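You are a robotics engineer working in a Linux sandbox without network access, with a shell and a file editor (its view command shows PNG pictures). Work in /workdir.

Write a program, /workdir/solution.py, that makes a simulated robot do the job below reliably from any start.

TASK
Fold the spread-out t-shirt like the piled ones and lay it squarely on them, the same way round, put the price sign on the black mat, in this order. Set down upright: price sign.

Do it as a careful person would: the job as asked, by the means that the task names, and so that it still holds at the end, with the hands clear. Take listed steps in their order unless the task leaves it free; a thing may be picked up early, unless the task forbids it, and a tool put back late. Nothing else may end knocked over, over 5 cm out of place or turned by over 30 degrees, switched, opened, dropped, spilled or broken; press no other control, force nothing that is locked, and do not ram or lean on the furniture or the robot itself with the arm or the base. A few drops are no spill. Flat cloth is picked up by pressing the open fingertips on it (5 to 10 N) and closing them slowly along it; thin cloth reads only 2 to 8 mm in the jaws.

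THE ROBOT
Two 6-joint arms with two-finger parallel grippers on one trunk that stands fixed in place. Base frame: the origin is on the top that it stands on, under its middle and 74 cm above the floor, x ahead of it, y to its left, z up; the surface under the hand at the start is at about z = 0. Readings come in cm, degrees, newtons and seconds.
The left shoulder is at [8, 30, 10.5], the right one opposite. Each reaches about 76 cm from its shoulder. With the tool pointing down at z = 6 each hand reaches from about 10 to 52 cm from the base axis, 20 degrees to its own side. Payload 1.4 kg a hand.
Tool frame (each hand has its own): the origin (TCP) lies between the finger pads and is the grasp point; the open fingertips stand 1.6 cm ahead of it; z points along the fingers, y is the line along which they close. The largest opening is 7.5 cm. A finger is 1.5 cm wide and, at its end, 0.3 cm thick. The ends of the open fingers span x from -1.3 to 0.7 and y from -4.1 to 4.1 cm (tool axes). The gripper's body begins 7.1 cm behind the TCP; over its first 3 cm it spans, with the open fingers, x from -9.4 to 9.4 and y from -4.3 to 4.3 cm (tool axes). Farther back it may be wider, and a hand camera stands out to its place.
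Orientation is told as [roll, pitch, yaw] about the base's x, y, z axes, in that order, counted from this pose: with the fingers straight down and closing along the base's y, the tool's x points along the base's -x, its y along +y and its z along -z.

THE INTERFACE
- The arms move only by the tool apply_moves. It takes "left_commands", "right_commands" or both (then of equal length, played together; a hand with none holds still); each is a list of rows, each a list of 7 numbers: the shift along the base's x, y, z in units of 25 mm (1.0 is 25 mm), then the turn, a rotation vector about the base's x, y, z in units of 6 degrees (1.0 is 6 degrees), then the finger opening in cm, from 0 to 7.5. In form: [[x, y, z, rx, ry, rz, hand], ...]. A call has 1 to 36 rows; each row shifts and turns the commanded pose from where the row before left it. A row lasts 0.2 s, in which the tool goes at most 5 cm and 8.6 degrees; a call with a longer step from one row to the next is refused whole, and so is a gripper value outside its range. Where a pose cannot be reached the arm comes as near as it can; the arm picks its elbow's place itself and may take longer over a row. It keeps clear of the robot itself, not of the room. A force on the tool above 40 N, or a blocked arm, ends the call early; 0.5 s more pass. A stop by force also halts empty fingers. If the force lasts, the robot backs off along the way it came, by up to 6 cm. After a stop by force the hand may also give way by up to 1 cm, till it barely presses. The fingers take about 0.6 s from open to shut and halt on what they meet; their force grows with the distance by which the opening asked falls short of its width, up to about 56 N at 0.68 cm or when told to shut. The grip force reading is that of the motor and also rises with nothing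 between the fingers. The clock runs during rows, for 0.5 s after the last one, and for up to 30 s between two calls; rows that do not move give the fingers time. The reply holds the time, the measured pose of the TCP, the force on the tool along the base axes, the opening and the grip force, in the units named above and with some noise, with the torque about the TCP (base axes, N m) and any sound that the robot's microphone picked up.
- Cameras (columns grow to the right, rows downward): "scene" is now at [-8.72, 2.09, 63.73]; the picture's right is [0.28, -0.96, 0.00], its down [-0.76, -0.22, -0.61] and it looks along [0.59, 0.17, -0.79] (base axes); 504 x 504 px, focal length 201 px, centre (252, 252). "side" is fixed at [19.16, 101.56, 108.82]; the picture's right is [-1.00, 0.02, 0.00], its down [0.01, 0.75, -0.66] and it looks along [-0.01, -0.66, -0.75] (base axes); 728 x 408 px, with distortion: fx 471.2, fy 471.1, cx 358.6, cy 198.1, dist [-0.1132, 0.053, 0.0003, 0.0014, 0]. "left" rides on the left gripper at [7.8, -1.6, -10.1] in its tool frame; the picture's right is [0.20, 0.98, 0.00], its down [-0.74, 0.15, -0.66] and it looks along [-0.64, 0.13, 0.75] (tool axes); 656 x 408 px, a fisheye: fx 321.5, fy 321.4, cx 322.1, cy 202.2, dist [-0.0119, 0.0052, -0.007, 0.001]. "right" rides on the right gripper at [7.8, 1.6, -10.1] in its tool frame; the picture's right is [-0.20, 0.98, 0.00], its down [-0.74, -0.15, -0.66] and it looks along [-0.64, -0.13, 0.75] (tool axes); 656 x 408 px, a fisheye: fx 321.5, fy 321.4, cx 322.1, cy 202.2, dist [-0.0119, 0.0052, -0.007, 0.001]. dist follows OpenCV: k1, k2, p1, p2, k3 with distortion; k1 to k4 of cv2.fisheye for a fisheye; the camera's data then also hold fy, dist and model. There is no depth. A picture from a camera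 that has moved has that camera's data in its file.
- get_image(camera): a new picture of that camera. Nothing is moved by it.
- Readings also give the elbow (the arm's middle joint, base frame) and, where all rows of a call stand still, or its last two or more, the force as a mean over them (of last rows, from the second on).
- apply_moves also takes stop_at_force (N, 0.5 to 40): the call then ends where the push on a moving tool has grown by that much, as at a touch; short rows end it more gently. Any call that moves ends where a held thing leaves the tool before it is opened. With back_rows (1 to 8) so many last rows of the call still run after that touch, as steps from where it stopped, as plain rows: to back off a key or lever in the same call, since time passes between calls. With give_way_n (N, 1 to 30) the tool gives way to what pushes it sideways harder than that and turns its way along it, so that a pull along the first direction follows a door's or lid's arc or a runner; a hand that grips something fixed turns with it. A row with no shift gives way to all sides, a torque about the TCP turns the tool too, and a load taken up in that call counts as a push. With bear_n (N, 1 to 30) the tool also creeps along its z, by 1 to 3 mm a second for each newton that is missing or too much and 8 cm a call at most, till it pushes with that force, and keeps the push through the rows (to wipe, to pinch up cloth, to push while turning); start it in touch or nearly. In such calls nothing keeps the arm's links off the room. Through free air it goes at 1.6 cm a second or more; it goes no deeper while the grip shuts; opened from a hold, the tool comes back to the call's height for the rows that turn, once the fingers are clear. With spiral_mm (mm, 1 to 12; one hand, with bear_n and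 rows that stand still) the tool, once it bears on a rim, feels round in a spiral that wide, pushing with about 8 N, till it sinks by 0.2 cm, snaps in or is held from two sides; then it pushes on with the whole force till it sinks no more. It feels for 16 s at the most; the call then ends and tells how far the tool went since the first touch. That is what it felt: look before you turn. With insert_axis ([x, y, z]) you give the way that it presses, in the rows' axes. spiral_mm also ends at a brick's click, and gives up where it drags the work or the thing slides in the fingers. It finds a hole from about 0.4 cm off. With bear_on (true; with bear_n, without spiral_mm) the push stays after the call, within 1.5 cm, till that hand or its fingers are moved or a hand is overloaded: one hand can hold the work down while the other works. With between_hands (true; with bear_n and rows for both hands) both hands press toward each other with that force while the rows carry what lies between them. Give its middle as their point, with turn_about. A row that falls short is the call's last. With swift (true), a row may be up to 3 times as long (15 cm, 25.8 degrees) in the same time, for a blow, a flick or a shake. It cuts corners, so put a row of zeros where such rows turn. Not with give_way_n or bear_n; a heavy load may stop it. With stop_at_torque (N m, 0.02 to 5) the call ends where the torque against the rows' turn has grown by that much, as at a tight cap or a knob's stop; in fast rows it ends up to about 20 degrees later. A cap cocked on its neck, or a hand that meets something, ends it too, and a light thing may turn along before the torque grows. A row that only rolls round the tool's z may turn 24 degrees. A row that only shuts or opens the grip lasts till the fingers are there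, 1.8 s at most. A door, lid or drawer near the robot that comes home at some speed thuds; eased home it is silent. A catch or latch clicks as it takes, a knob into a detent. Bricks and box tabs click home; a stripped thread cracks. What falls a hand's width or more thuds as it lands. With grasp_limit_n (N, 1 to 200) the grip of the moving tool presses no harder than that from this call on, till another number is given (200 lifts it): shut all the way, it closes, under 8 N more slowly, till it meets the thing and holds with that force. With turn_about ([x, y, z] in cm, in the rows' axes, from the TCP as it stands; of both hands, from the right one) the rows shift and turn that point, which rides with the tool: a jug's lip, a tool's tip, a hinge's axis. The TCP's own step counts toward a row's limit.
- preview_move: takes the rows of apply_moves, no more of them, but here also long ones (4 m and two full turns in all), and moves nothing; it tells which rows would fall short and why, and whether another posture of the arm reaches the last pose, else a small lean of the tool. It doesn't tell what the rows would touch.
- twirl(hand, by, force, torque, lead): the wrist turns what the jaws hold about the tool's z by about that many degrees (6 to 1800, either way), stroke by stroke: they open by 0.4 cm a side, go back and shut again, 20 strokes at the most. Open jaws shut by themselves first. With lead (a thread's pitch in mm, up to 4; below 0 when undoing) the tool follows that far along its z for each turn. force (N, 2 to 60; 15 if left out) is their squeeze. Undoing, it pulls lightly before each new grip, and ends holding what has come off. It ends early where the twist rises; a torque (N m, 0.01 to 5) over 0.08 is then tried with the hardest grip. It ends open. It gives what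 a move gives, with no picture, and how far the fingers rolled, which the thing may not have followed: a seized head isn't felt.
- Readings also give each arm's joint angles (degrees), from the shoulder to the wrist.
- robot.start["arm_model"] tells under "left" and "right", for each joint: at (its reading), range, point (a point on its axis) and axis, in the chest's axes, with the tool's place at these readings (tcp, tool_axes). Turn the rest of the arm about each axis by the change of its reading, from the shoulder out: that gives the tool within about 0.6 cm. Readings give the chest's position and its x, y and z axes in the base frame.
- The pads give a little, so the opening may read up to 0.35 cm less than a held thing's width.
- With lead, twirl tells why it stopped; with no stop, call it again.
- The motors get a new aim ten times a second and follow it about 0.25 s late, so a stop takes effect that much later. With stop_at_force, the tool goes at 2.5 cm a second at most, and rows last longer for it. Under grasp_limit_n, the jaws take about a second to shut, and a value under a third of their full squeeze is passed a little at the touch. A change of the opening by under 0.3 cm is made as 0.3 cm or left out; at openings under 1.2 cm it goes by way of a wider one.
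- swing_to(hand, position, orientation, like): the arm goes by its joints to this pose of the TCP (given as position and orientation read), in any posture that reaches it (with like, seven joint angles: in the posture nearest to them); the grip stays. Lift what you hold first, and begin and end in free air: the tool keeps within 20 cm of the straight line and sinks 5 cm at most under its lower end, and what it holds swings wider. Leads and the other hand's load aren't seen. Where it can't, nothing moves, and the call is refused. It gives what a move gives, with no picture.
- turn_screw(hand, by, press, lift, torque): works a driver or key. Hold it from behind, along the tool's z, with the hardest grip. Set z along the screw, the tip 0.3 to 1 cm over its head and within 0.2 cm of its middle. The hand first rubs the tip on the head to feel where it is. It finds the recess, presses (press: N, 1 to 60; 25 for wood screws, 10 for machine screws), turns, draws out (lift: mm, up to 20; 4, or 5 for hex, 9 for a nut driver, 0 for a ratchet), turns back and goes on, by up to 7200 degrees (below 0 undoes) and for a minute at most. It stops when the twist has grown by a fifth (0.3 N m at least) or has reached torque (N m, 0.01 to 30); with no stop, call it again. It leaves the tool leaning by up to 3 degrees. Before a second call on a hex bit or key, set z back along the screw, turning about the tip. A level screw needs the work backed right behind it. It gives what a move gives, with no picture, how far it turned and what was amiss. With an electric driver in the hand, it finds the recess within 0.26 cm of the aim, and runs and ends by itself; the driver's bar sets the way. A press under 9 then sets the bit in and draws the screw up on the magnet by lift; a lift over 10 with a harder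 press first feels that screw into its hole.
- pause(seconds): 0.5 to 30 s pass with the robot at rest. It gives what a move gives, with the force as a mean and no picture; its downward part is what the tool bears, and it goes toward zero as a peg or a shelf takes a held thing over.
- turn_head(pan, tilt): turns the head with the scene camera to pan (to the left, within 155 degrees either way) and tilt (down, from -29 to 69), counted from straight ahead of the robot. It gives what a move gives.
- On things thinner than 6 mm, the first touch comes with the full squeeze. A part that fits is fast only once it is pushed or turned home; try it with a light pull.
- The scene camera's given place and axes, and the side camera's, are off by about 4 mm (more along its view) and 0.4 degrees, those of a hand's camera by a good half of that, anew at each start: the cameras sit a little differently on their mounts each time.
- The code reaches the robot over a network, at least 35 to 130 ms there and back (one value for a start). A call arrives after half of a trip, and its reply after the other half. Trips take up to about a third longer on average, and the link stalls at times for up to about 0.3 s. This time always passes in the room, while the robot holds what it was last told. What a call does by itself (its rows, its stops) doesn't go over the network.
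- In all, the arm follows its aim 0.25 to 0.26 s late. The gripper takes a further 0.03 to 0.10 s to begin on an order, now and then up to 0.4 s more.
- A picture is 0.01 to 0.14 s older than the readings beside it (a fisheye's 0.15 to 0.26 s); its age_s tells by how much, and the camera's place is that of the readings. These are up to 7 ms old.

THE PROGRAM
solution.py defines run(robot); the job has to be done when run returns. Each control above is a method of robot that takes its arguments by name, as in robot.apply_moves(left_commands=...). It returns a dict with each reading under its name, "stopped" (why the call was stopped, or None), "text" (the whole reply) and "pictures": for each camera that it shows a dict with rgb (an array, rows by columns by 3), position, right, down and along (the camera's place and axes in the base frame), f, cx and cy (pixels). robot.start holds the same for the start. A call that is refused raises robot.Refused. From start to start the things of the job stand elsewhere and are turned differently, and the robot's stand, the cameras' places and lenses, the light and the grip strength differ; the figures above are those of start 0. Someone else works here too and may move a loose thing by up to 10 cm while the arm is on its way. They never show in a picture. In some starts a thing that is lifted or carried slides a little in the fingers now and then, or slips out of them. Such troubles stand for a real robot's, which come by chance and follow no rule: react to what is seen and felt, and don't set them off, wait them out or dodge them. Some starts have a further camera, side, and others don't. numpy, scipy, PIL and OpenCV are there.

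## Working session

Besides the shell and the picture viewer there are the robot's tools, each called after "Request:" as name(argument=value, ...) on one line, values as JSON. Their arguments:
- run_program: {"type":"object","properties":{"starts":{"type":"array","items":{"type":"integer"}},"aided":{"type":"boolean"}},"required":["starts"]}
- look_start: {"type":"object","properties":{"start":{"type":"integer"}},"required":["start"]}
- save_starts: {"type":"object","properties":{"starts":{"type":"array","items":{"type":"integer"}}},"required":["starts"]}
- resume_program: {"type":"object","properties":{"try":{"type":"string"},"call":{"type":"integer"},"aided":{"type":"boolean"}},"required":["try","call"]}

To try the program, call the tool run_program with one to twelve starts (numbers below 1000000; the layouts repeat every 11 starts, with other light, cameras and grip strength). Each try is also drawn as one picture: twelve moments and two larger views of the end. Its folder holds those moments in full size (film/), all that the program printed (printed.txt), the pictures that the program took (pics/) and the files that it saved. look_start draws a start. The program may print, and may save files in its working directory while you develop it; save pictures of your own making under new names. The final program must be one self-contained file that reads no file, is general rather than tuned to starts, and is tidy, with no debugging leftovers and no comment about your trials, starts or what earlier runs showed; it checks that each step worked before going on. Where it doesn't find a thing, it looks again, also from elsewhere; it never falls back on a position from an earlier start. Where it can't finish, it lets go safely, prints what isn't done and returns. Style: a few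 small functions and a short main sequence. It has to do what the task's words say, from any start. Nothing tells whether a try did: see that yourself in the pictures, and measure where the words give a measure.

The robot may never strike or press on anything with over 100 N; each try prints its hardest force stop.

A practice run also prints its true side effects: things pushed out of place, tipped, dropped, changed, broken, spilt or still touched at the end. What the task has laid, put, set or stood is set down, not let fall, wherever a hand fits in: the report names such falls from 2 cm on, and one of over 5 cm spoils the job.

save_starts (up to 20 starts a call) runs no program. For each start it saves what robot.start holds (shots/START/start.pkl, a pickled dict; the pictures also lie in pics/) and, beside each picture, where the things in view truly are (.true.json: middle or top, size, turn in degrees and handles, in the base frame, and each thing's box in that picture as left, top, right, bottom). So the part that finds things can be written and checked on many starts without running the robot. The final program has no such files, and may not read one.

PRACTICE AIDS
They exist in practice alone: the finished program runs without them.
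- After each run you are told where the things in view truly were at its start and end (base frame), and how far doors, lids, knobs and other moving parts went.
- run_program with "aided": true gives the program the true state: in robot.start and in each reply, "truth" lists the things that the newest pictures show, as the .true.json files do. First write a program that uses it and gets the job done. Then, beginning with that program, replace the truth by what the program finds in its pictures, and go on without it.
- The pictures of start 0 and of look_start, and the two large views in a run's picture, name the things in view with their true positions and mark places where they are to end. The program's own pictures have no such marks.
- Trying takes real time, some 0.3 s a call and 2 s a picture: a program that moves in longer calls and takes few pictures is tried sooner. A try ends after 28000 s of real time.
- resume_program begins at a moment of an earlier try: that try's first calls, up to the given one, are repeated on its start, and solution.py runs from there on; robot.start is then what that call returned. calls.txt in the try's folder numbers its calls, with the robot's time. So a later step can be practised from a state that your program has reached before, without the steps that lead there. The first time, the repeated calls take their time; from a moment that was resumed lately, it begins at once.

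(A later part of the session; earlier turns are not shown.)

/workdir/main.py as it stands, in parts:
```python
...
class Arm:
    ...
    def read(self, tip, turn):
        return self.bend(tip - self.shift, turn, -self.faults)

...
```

Request:
run_program(starts=[3], aided=true)

```text
start 3: the program ran to its end; ended at 100 s after 60 calls; force stops 0; side effects: none; picture: runs/046_start3/film.png
truly, at the start (base frame, cm): red t-shirt middle [35.4, 11.7, 0.2], its own corners (two of the hem, then the upper outer ends) [[59.7, -3.3, 0.2], [57.3, 29.9, 0.2], [22.2, 36.0, 0.3], [25.8, -14.3, 0.3]], the middle of its top edge [15.2, 10.2, 0.2], 100% lying open; price sign middle [2.1, -13.1, 3.0], turned -128.0 degrees; black mat top [21.0, 47.0, 0.2], turned 90.0 degrees; folded red t-shirt middle [44.2, 52.2, 3.1], turned 91.0 degrees; folded red t-shirt middle [43.1, 52.9, 1.0], turned 89.0 degrees
truly, at the end (base frame, cm): red t-shirt middle [25.6, 11.7, 0.9], its own corners (two of the hem, then the upper outer ends) [[38.1, 30.4, 1.3], [28.4, 35.1, 0.2], [6.7, 8.9, 0.2], [23.6, 0.4, 0.1]], the middle of its top edge [22.3, -7.9, 1.4], 46% lying open; price sign middle [2.1, -13.1, 3.0], turned -128.0 degrees; black mat top [21.0, 47.0, 0.2], turned 90.0 degrees; folded red t-shirt middle [44.2, 52.2, 3.1], turned 91.0 degrees; folded red t-shirt middle [43.1, 52.9, 1.0], turned 89.0 degrees
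```

```bash
cd /workdir; tail -14 runs/046_start3/log.txt | cut -c1-200
```

```text
#48 69s pinch<tuck_side |l [47.8 20.4  4.2] k-0 t0 F[ 0 -1  2] g4.50 |r [ 30.3 -11.7   4.2] k1 t1 F[-1  0  2] g4.50
#49 71s pinch<tuck_side |l [48.  20.4  1.1] k-1 t1 F[ 0 -1  2] g4.50 |r [ 31.  -10.9   0.8] k0 t1 F[0 0 2] g4.50
#50 74s pinch<tuck_side |l [48.2 20.4  0.3] k-1 t1 F[ 4 -1  9] g4.50 |r [ 31.1 -10.8   0.2] k0 t1 F[1 1 8] g4.50
#51 82s pinch<tuck_side |l [48.1 20.3  0.3] k-1 t1 F[3 0 8] g0.30 |r [ 31.2 -10.9   0.2] k-0 t1 F[1 2 9] g0.45
#52 83s pinch<tuck_side |l [48.1 20.3  0.3] k-1 t1 F[4 0 9] g0.30 |r [ 31.2 -10.9   0.2] k-0 t1 F[0 1 9] g0.45
#53 85s tuck_side |l [36.4 27.2 16.1] k-7 t7 F[ 2 -2  0] g0.30 |r [18.7 -4.6 16.3] k-7 t11 F[ 1  1 -2] g0.45
Stopped: forced failure. Not done: fold the shirt, lay it on the pile, put the sign on the mat.
#54 87s give_up |l [35.6 27.2  7.2] k-6 t6 F[ 2 -2  1] g0.30 |r [18.5 -5.2  7.5] k-7 t11 F[0 4 2] g0.45
#55 89s touch<give_up |l [36.  27.2  5.8] k-8 t8 F[ 0 -1  2] g0.30 |r [18.6 -4.9  6.1] k-7 t11 F[0 2 3] g0.45
#56 90s touch<give_up |l [36.1 27.2  4.1] k-8 t8 F[ 0 -1  3] g0.30 |r [18.7 -4.8  4.9] k-7 t12 F[-1  1  2] g0.45
#57 92s touch<give_up |l [36.1 27.2  2.4] k-8 t8 F[ 0 -1  3] g0.30 |r [18.7 -4.7  3.3] k-7 t12 F[0 0 3] g0.45
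#58 94s touch<give_up |l [36.2 27.2  1.2] k-8 t8 F[ 0 -1  3] g0.30 |r [18.7 -4.7  1.8] k-7 t12 F[-1  1  3] g0.45
#59 96s let_go<give_up |l [36.7 27.   7.8] k-9 t9 F[ 0 -1 -3] g7.50 |r [18.7 -5.   8.3] k-7 t11 F[ 1  1 -3] g7.47
#60 100s rest<give_up |l [15.2 57.3 15.6] k-0 t2 F[-1 -3  0] g7.50 |r [ 19.3 -55.6  15.2] k-1 t1 F[-3  4 -4] g7.47
```

```bash
cd /workdir; cp main.py solution.py; cp main.py tmp/main_047.py; python3 -c "import ast;ast.parse(open('solution.py').read())"; grep -n "open(\|truth\|print(" solution.py; wc -l solution.py; ls -d runs/*_start1[1-3][0-9] | sed 's/.*start//' | sort -u | tr '\n' ' '
```

```text
249:        """Whether the hand keeps clear of the robot, by its readings and in truth, down to a pose and onward."""
764:        print(f'Stopped: {trouble}. Not done: {", ".join(to_do) or "park the arms"}.')
766 solution.py
110 111 
```

Request:
run_program(starts=[112,113,114,115,116,117,118,119,120,121,122,123])

```text
start 112: the program ran to its end; ended at 426 s after 219 calls; force stops 0; side effects: none; picture: runs/047_start112/film.png
truly, at the start (base frame, cm): red t-shirt middle [31.8, 7.8, 0.2], its own corners (two of the hem, then the upper outer ends) [[55.8, -7.6, 0.2], [54.0, 25.6, 0.2], [19.0, 32.4, 0.3], [21.6, -18.0, 0.3]], the middle of its top edge [11.5, 6.7, 0.2], 100% lying open; price sign middle [10.7, -14.0, 3.0], turned -60.0 degrees; black mat top [21.0, 47.0, 0.2], turned 90.0 degrees; folded red t-shirt middle [44.2, 52.2, 3.1], turned 91.0 degrees; folded red t-shirt middle [43.1, 52.9, 1.0], turned 89.0 degrees
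truly, at the end (base frame, cm): red t-shirt middle [44.5, 52.5, 5.4], its own corners (two of the hem, then the upper outer ends) [[35.2, 48.4, 4.8], [36.8, 55.7, 5.2], [40.3, 48.7, 5.2], [40.7, 55.0, 4.9]], the middle of its top edge [32.6, 52.7, 4.3], 27% lying open; price sign middle [20.2, 47.7, 3.2], turned 91.0 degrees; black mat top [21.0, 47.0, 0.2], turned 90.0 degrees; folded red t-shirt middle [43.8, 53.0, 3.1], turned 87.0 degrees; folded red t-shirt middle [42.7, 52.2, 1.0], turned 89.0 degrees

start 113: the program ran to its end; ended at 411 s after 211 calls; force stops 0; side effects: none; picture: runs/047_start113/film.png
truly, at the start (base frame, cm): red t-shirt middle [35.4, 11.7, 0.2], its own corners (two of the hem, then the upper outer ends) [[59.7, -3.3, 0.2], [57.3, 29.9, 0.2], [22.2, 36.0, 0.3], [25.8, -14.3, 0.3]], the middle of its top edge [15.2, 10.2, 0.2], 100% lying open; price sign middle [2.1, -13.1, 3.0], turned -128.0 degrees; black mat top [21.0, 47.0, 0.2], turned 90.0 degrees; folded red t-shirt middle [44.2, 52.2, 3.1], turned 91.0 degrees; folded red t-shirt middle [43.1, 52.9, 1.0], turned 89.0 degrees
truly, at the end (base frame, cm): red t-shirt middle [45.0, 52.4, 5.4], its own corners (two of the hem, then the upper outer ends) [[36.3, 48.5, 5.1], [36.5, 56.0, 5.1], [40.8, 49.5, 5.3], [41.4, 57.5, 5.1]], the middle of its top edge [33.4, 53.5, 4.3], 28% lying open; price sign middle [20.8, 46.8, 3.2], turned 90.0 degrees; black mat top [21.0, 47.0, 0.2], turned 90.0 degrees; folded red t-shirt middle [43.7, 52.0, 3.1], turned 89.0 degrees; folded red t-shirt middle [42.8, 51.8, 1.0], turned 88.0 degrees

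start 114: the program ran to its end; ended at 431 s after 228 calls; force stops 0; side effects: none; picture: runs/047_start114/film.png
truly, at the start (base frame, cm): red t-shirt middle [33.3, 11.3, 0.2], its own corners (two of the hem, then the upper outer ends) [[58.1, -2.8, 0.2], [54.6, 30.3, 0.2], [19.2, 35.2, 0.3], [24.5, -15.0, 0.3]], the middle of its top edge [13.1, 9.2, 0.2], 100% lying open; price sign middle [7.7, -9.5, 3.0], turned -133.0 degrees; black mat top [21.0, 47.0, 0.2], turned 90.0 degrees; folded red t-shirt middle [44.2, 52.2, 3.1], turned 91.0 degrees; folded red t-shirt middle [43.1, 52.9, 1.0], turned 89.0 degrees
truly, at the end (base frame, cm): red t-shirt middle [44.0, 52.9, 5.4], its own corners (two of the hem, then the upper outer ends) [[35.0, 48.7, 5.1], [36.1, 54.4, 5.0], [38.3, 48.4, 5.6], [39.9, 56.8, 5.0]], the middle of its top edge [32.6, 52.8, 4.3], 28% lying open; price sign middle [20.0, 47.5, 3.2], turned 90.0 degrees; black mat top [21.0, 47.0, 0.2], turned 90.0 degrees; folded red t-shirt middle [43.4, 53.8, 3.1], turned 89.0 degrees; folded red t-shirt middle [41.8, 52.1, 1.0], turned 89.0 degrees

start 115: the program ran to its end; ended at 389 s after 200 calls; force stops 0; side effects: none; picture: runs/047_start115/film.png
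truly, at the start (base frame, cm): red t-shirt middle [31.8, 12.5, 0.2], its own corners (two of the hem, then the upper outer ends) [[55.5, -3.4, 0.2], [54.4, 29.8, 0.2], [19.5, 37.3, 0.3], [21.1, -13.1, 0.3]], the middle of its top edge [11.5, 11.8, 0.2], 100% lying open; price sign middle [1.6, -12.9, 3.0], turned -110.0 degrees; black mat top [21.0, 47.0, 0.2], turned 90.0 degrees; folded red t-shirt middle [44.2, 52.2, 3.1], turned 91.0 degrees; folded red t-shirt middle [43.1, 52.9, 1.0], turned 89.0 degrees
truly, at the end (base frame, cm): red t-shirt middle [44.5, 50.9, 5.4], its own corners (two of the hem, then the upper outer ends) [[35.0, 48.0, 5.0], [36.6, 54.1, 5.1], [39.6, 50.4, 5.1], [42.8, 52.9, 6.1]], the middle of its top edge [32.9, 51.5, 3.8], 28% lying open; price sign middle [21.0, 47.3, 3.2], turned 89.0 degrees; black mat top [21.0, 47.0, 0.2], turned 90.0 degrees; folded red t-shirt middle [44.7, 50.8, 3.1], turned 88.0 degrees; folded red t-shirt middle [43.6, 50.9, 1.0], turned 88.0 degrees

start 116: the program ran to its end; ended at 426 s after 374 calls; force stops 0; side effects: none; picture: runs/047_start116/film.png
truly, at the start (base frame, cm): red t-shirt middle [34.2, 5.0, 0.2], its own corners (two of the hem, then the upper outer ends) [[57.8, -11.1, 0.2], [56.9, 22.2, 0.2], [22.1, 29.9, 0.3], [23.4, -20.5, 0.3]], the middle of its top edge [13.9, 4.5, 0.2], 100% lying open; price sign middle [1.7, -17.4, 3.0], turned -119.0 degrees; black mat top [21.0, 47.0, 0.2], turned 90.0 degrees; folded red t-shirt middle [44.2, 52.2, 3.1], turned 91.0 degrees; folded red t-shirt middle [43.1, 52.9, 1.0], turned 89.0 degrees
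truly, at the end (base frame, cm): red t-shirt middle [44.5, 51.7, 5.4], its own corners (two of the hem, then the upper outer ends) [[35.6, 48.9, 5.4], [35.9, 55.2, 5.1], [39.8, 46.1, 5.5], [40.2, 55.5, 5.4]], the middle of its top edge [32.5, 51.7, 4.3], 28% lying open; price sign middle [20.7, 45.8, 3.2], turned 89.0 degrees; black mat top [21.0, 47.0, 0.2], turned 90.0 degrees; folded red t-shirt middle [43.8, 51.7, 3.1], turned 90.0 degrees; folded red t-shirt middle [42.8, 51.4, 1.0], turned 88.0 degrees

start 117: the program ran to its end; ended at 396 s after 245 calls; force stops 0; side effects: none; picture: runs/047_start117/film.png
truly, at the start (base frame, cm): red t-shirt middle [30.3, 8.9, 0.2], its own corners (two of the hem, then the upper outer ends) [[53.7, -7.5, 0.2], [53.3, 25.8, 0.2], [18.9, 33.9, 0.2], [19.1, -16.4, 0.3]], the middle of its top edge [10.1, 8.7, 0.2], 100% lying open; price sign middle [2.7, -16.4, 3.0], turned 53.0 degrees; black mat top [21.0, 47.0, 0.2], turned 90.0 degrees; folded red t-shirt middle [44.2, 52.2, 3.1], turned 91.0 degrees; folded red t-shirt middle [43.1, 52.9, 1.0], turned 89.0 degrees
truly, at the end (base frame, cm): red t-shirt middle [43.9, 51.3, 5.4], its own corners (two of the hem, then the upper outer ends) [[34.6, 47.5, 4.8], [35.0, 53.7, 5.1], [40.0, 49.2, 5.0], [41.2, 53.6, 5.0]], the middle of its top edge [32.9, 51.7, 4.3], 27% lying open; price sign middle [20.1, 47.0, 3.2], turned -91.0 degrees; black mat top [21.0, 47.0, 0.2], turned 90.0 degrees; folded red t-shirt middle [44.0, 51.5, 3.1], turned 88.0 degrees; folded red t-shirt middle [42.5, 50.7, 1.0], turned 89.0 degrees

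start 118: the program ran to its end; ended at 417 s after 218 calls; force stops 0; side effects: none; picture: runs/047_start118/film.png
truly, at the start (base frame, cm): red t-shirt middle [31.0, 8.1, 0.2], its own corners (two of the hem, then the upper outer ends) [[56.4, -4.9, 0.2], [51.4, 28.0, 0.2], [15.9, 31.4, 0.3], [23.4, -18.5, 0.3]], the middle of its top edge [10.9, 5.1, 0.2], 100% lying open; price sign middle [10.0, -11.1, 3.0], turned 103.0 degrees; black mat top [21.0, 47.0, 0.2], turned 90.0 degrees; folded red t-shirt middle [44.2, 52.2, 3.1], turned 91.0 degrees; folded red t-shirt middle [43.1, 52.9, 1.0], turned 89.0 degrees
truly, at the end (base frame, cm): red t-shirt middle [44.0, 51.1, 5.2], its own corners (two of the hem, then the upper outer ends) [[36.4, 45.5, 5.1], [35.8, 52.5, 5.1], [38.1, 47.2, 5.2], [41.0, 56.5, 5.1]], the middle of its top edge [32.2, 52.3, 3.5], 29% lying open; price sign middle [20.8, 46.9, 3.2], turned -89.0 degrees; black mat top [21.0, 47.0, 0.2], turned 90.0 degrees; folded red t-shirt middle [44.2, 51.5, 3.1], turned 86.0 degrees; folded red t-shirt middle [43.4, 50.8, 1.0], turned 88.0 degrees

start 119: the program ran to its end; ended at 407 s after 239 calls; force stops 0; side effects: none; picture: runs/047_start119/film.png
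truly, at the start (base frame, cm): red t-shirt middle [35.3, 10.4, 0.2], its own corners (two of the hem, then the upper outer ends) [[58.7, -5.9, 0.2], [58.1, 27.4, 0.2], [23.4, 35.4, 0.3], [24.3, -15.0, 0.3]], the middle of its top edge [15.0, 10.0, 0.2], 100% lying open; price sign middle [4.0, -15.4, 3.0], turned -16.0 degrees; black mat top [21.0, 47.0, 0.2], turned 90.0 degrees; folded red t-shirt middle [44.2, 52.2, 3.1], turned 91.0 degrees; folded red t-shirt middle [43.1, 52.9, 1.0], turned 89.0 degrees
truly, at the end (base frame, cm): red t-shirt middle [44.7, 51.9, 5.3], its own corners (two of the hem, then the upper outer ends) [[36.5, 50.2, 5.0], [36.3, 55.5, 5.0], [40.8, 48.8, 5.4], [39.9, 57.2, 5.1]], the middle of its top edge [32.7, 52.3, 4.3], 28% lying open; price sign middle [20.5, 45.6, 3.2], turned 90.0 degrees; black mat top [21.0, 47.0, 0.2], turned 90.0 degrees; folded red t-shirt middle [43.9, 51.3, 3.1], turned 88.0 degrees; folded red t-shirt middle [42.6, 51.4, 1.0], turned 88.0 degrees

start 120: the program ran to its end; ended at 387 s after 218 calls; force stops 0; side effects: none; picture: runs/047_start120/film.png
truly, at the start (base frame, cm): red t-shirt middle [34.0, 10.3, 0.2], its own corners (two of the hem, then the upper outer ends) [[58.8, -3.8, 0.2], [55.3, 29.3, 0.2], [19.9, 34.2, 0.3], [25.2, -16.0, 0.3]], the middle of its top edge [13.8, 8.2, 0.2], 100% lying open; price sign middle [0.3, -15.2, 3.0], turned 38.0 degrees; black mat top [21.0, 47.0, 0.2], turned 90.0 degrees; folded red t-shirt middle [44.2, 52.2, 3.1], turned 91.0 degrees; folded red t-shirt middle [43.1, 52.9, 1.0], turned 89.0 degrees
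truly, at the end (base frame, cm): red t-shirt middle [44.9, 52.3, 5.3], its own corners (two of the hem, then the upper outer ends) [[36.6, 47.9, 4.8], [37.1, 55.1, 5.1], [39.8, 48.7, 5.1], [40.7, 56.7, 5.3]], the middle of its top edge [32.9, 50.3, 4.4], 29% lying open; price sign middle [21.3, 46.5, 3.2], turned -90.0 degrees; black mat top [21.0, 47.0, 0.2], turned 90.0 degrees; folded red t-shirt middle [43.5, 52.7, 3.1], turned 89.0 degrees; folded red t-shirt middle [42.1, 51.2, 1.0], turned 90.0 degrees

start 121: the program ran to its end; ended at 455 s after 218 calls; force stops 0; side effects: none; picture: runs/047_start121/film.png
truly, at the start (base frame, cm): red t-shirt middle [34.5, 12.1, 0.2], its own corners (two of the hem, then the upper outer ends) [[59.9, -0.9, 0.2], [54.9, 32.0, 0.2], [19.4, 35.4, 0.3], [26.9, -14.5, 0.3]], the middle of its top edge [14.4, 9.1, 0.2], 100% lying open; price sign middle [16.4, -16.8, 3.0], turned 103.0 degrees; black mat top [21.0, 47.0, 0.2], turned 90.0 degrees; folded red t-shirt middle [44.2, 52.2, 3.1], turned 91.0 degrees; folded red t-shirt middle [43.1, 52.9, 1.0], turned 89.0 degrees
truly, at the end (base frame, cm): red t-shirt middle [44.6, 52.2, 5.3], its own corners (two of the hem, then the upper outer ends) [[35.7, 47.0, 5.1], [36.7, 55.8, 5.1], [40.3, 47.8, 5.3], [40.9, 58.5, 5.2]], the middle of its top edge [32.4, 52.8, 4.3], 29% lying open; price sign middle [20.4, 47.1, 3.2], turned -91.0 degrees; black mat top [21.0, 47.0, 0.2], turned 90.0 degrees; folded red t-shirt middle [43.6, 52.9, 3.1], turned 84.0 degrees; folded red t-shirt middle [43.1, 52.2, 1.0], turned 88.0 degrees

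start 122: the program ran to its end; ended at 359 s after 202 calls; force stops 0; side effects: none; picture: runs/047_start122/film.png
truly, at the start (base frame, cm): red t-shirt middle [29.6, 3.5, 0.2], its own corners (two of the hem, then the upper outer ends) [[55.4, -8.7, 0.2], [49.3, 24.1, 0.2], [13.7, 26.2, 0.2], [22.9, -23.4, 0.3]], the middle of its top edge [9.7, -0.2, 0.2], 100% lying open; price sign middle [5.8, -14.6, 3.0], turned 131.0 degrees; black mat top [21.0, 47.0, 0.2], turned 90.0 degrees; folded red t-shirt middle [44.2, 52.2, 3.1], turned 91.0 degrees; folded red t-shirt middle [43.1, 52.9, 1.0], turned 89.0 degrees
truly, at the end (base frame, cm): red t-shirt middle [45.0, 50.7, 5.6], its own corners (two of the hem, then the upper outer ends) [[36.0, 44.8, 4.3], [37.6, 51.5, 4.6], [40.4, 47.9, 5.8], [40.6, 53.5, 5.1]], the middle of its top edge [33.6, 51.9, 4.3], 28% lying open; price sign middle [21.4, 46.3, 3.2], turned -92.0 degrees; black mat top [21.0, 47.0, 0.2], turned 90.0 degrees; folded red t-shirt middle [41.8, 50.1, 1.0], turned 89.0 degrees; folded red t-shirt middle [43.6, 51.6, 3.1], turned 88.0 degrees

start 123: the program ran to its end; ended at 412 s after 217 calls; force stops 0; side effects: none; picture: runs/047_start123/film.png
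truly, at the start (base frame, cm): red t-shirt middle [31.8, 7.8, 0.2], its own corners (two of the hem, then the upper outer ends) [[55.8, -7.6, 0.2], [54.0, 25.6, 0.2], [19.0, 32.4, 0.3], [21.6, -18.0, 0.3]], the middle of its top edge [11.5, 6.7, 0.2], 100% lying open; price sign middle [10.7, -14.0, 3.0], turned -60.0 degrees; black mat top [21.0, 47.0, 0.2], turned 90.0 degrees; folded red t-shirt middle [44.2, 52.2, 3.1], turned 91.0 degrees; folded red t-shirt middle [43.1, 52.9, 1.0], turned 89.0 degrees
truly, at the end (base frame, cm): red t-shirt middle [44.9, 51.3, 5.4], its own corners (two of the hem, then the upper outer ends) [[36.1, 47.2, 5.2], [35.7, 56.0, 5.0], [40.8, 47.4, 5.4], [40.9, 55.9, 5.5]], the middle of its top edge [33.2, 50.6, 4.3], 27% lying open; price sign middle [20.9, 47.4, 3.2], turned 90.0 degrees; black mat top [21.0, 47.0, 0.2], turned 90.0 degrees; folded red t-shirt middle [43.7, 51.0, 3.1], turned 91.0 degrees; folded red t-shirt middle [42.7, 50.6, 1.0], turned 89.0 degrees
```

```bash
cd /workdir; cmp main.py solution.py && echo same; wc -c runs/047_start*/printed.txt | tail -13; python3 tmp/ends.py 047 0 12
```

```text
same
0 runs/047_start112/printed.txt
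0 runs/047_start113/printed.txt
0 runs/047_start114/printed.txt
0 runs/047_start115/printed.txt
0 runs/047_start116/printed.txt
0 runs/047_start117/printed.txt
0 runs/047_start118/printed.txt
0 runs/047_start119/printed.txt
0 runs/047_start120/printed.txt
0 runs/047_start121/printed.txt
0 runs/047_start122/printed.txt
0 runs/047_start123/printed.txt
0 total
```

View /workdir/tmp/z.png

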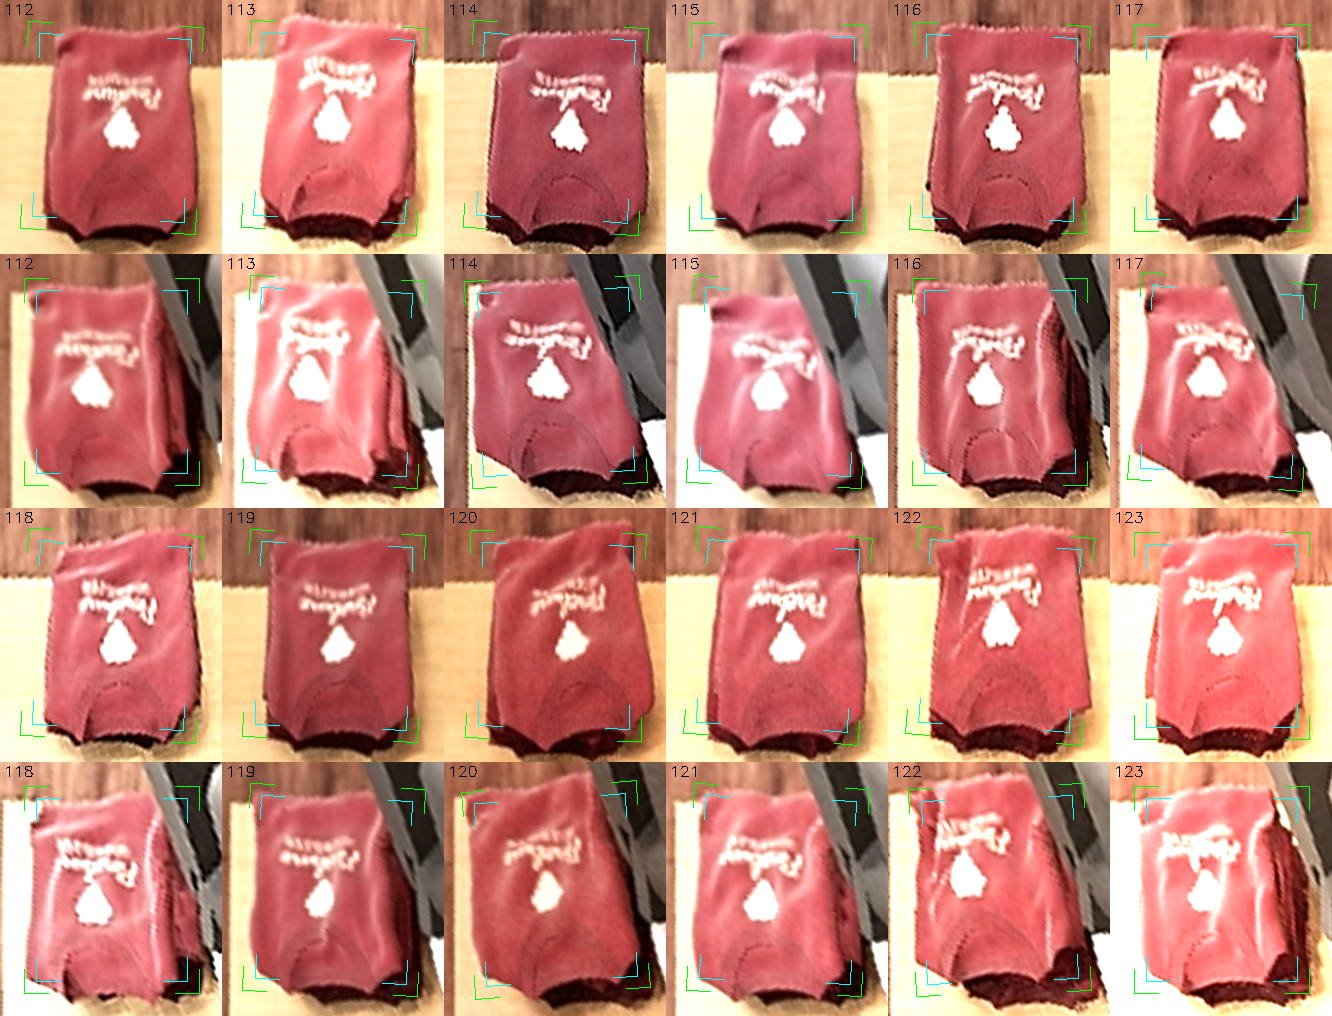

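View /workdir/runs/047_start122/film.png

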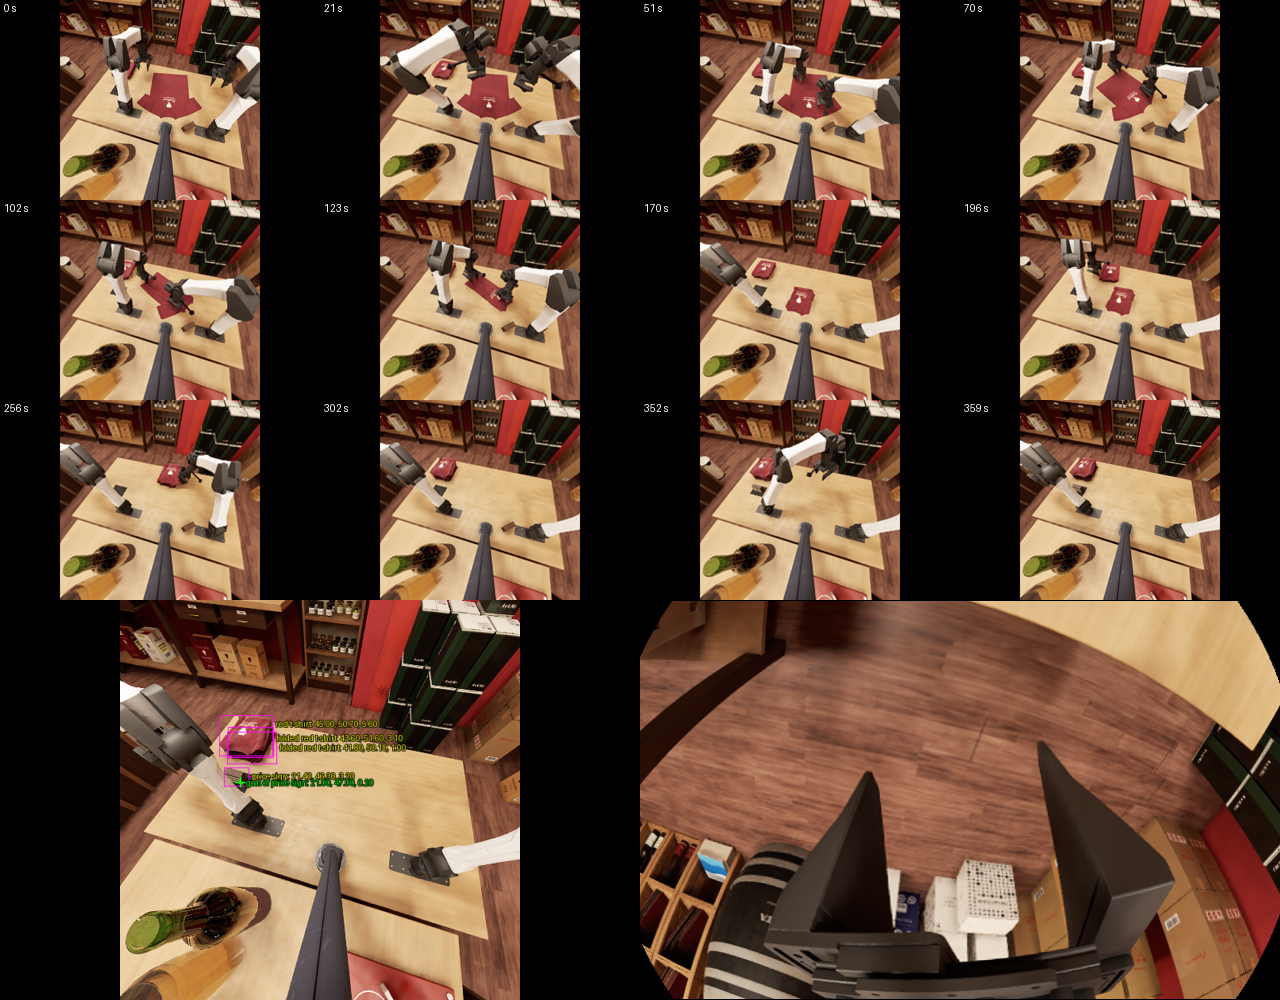

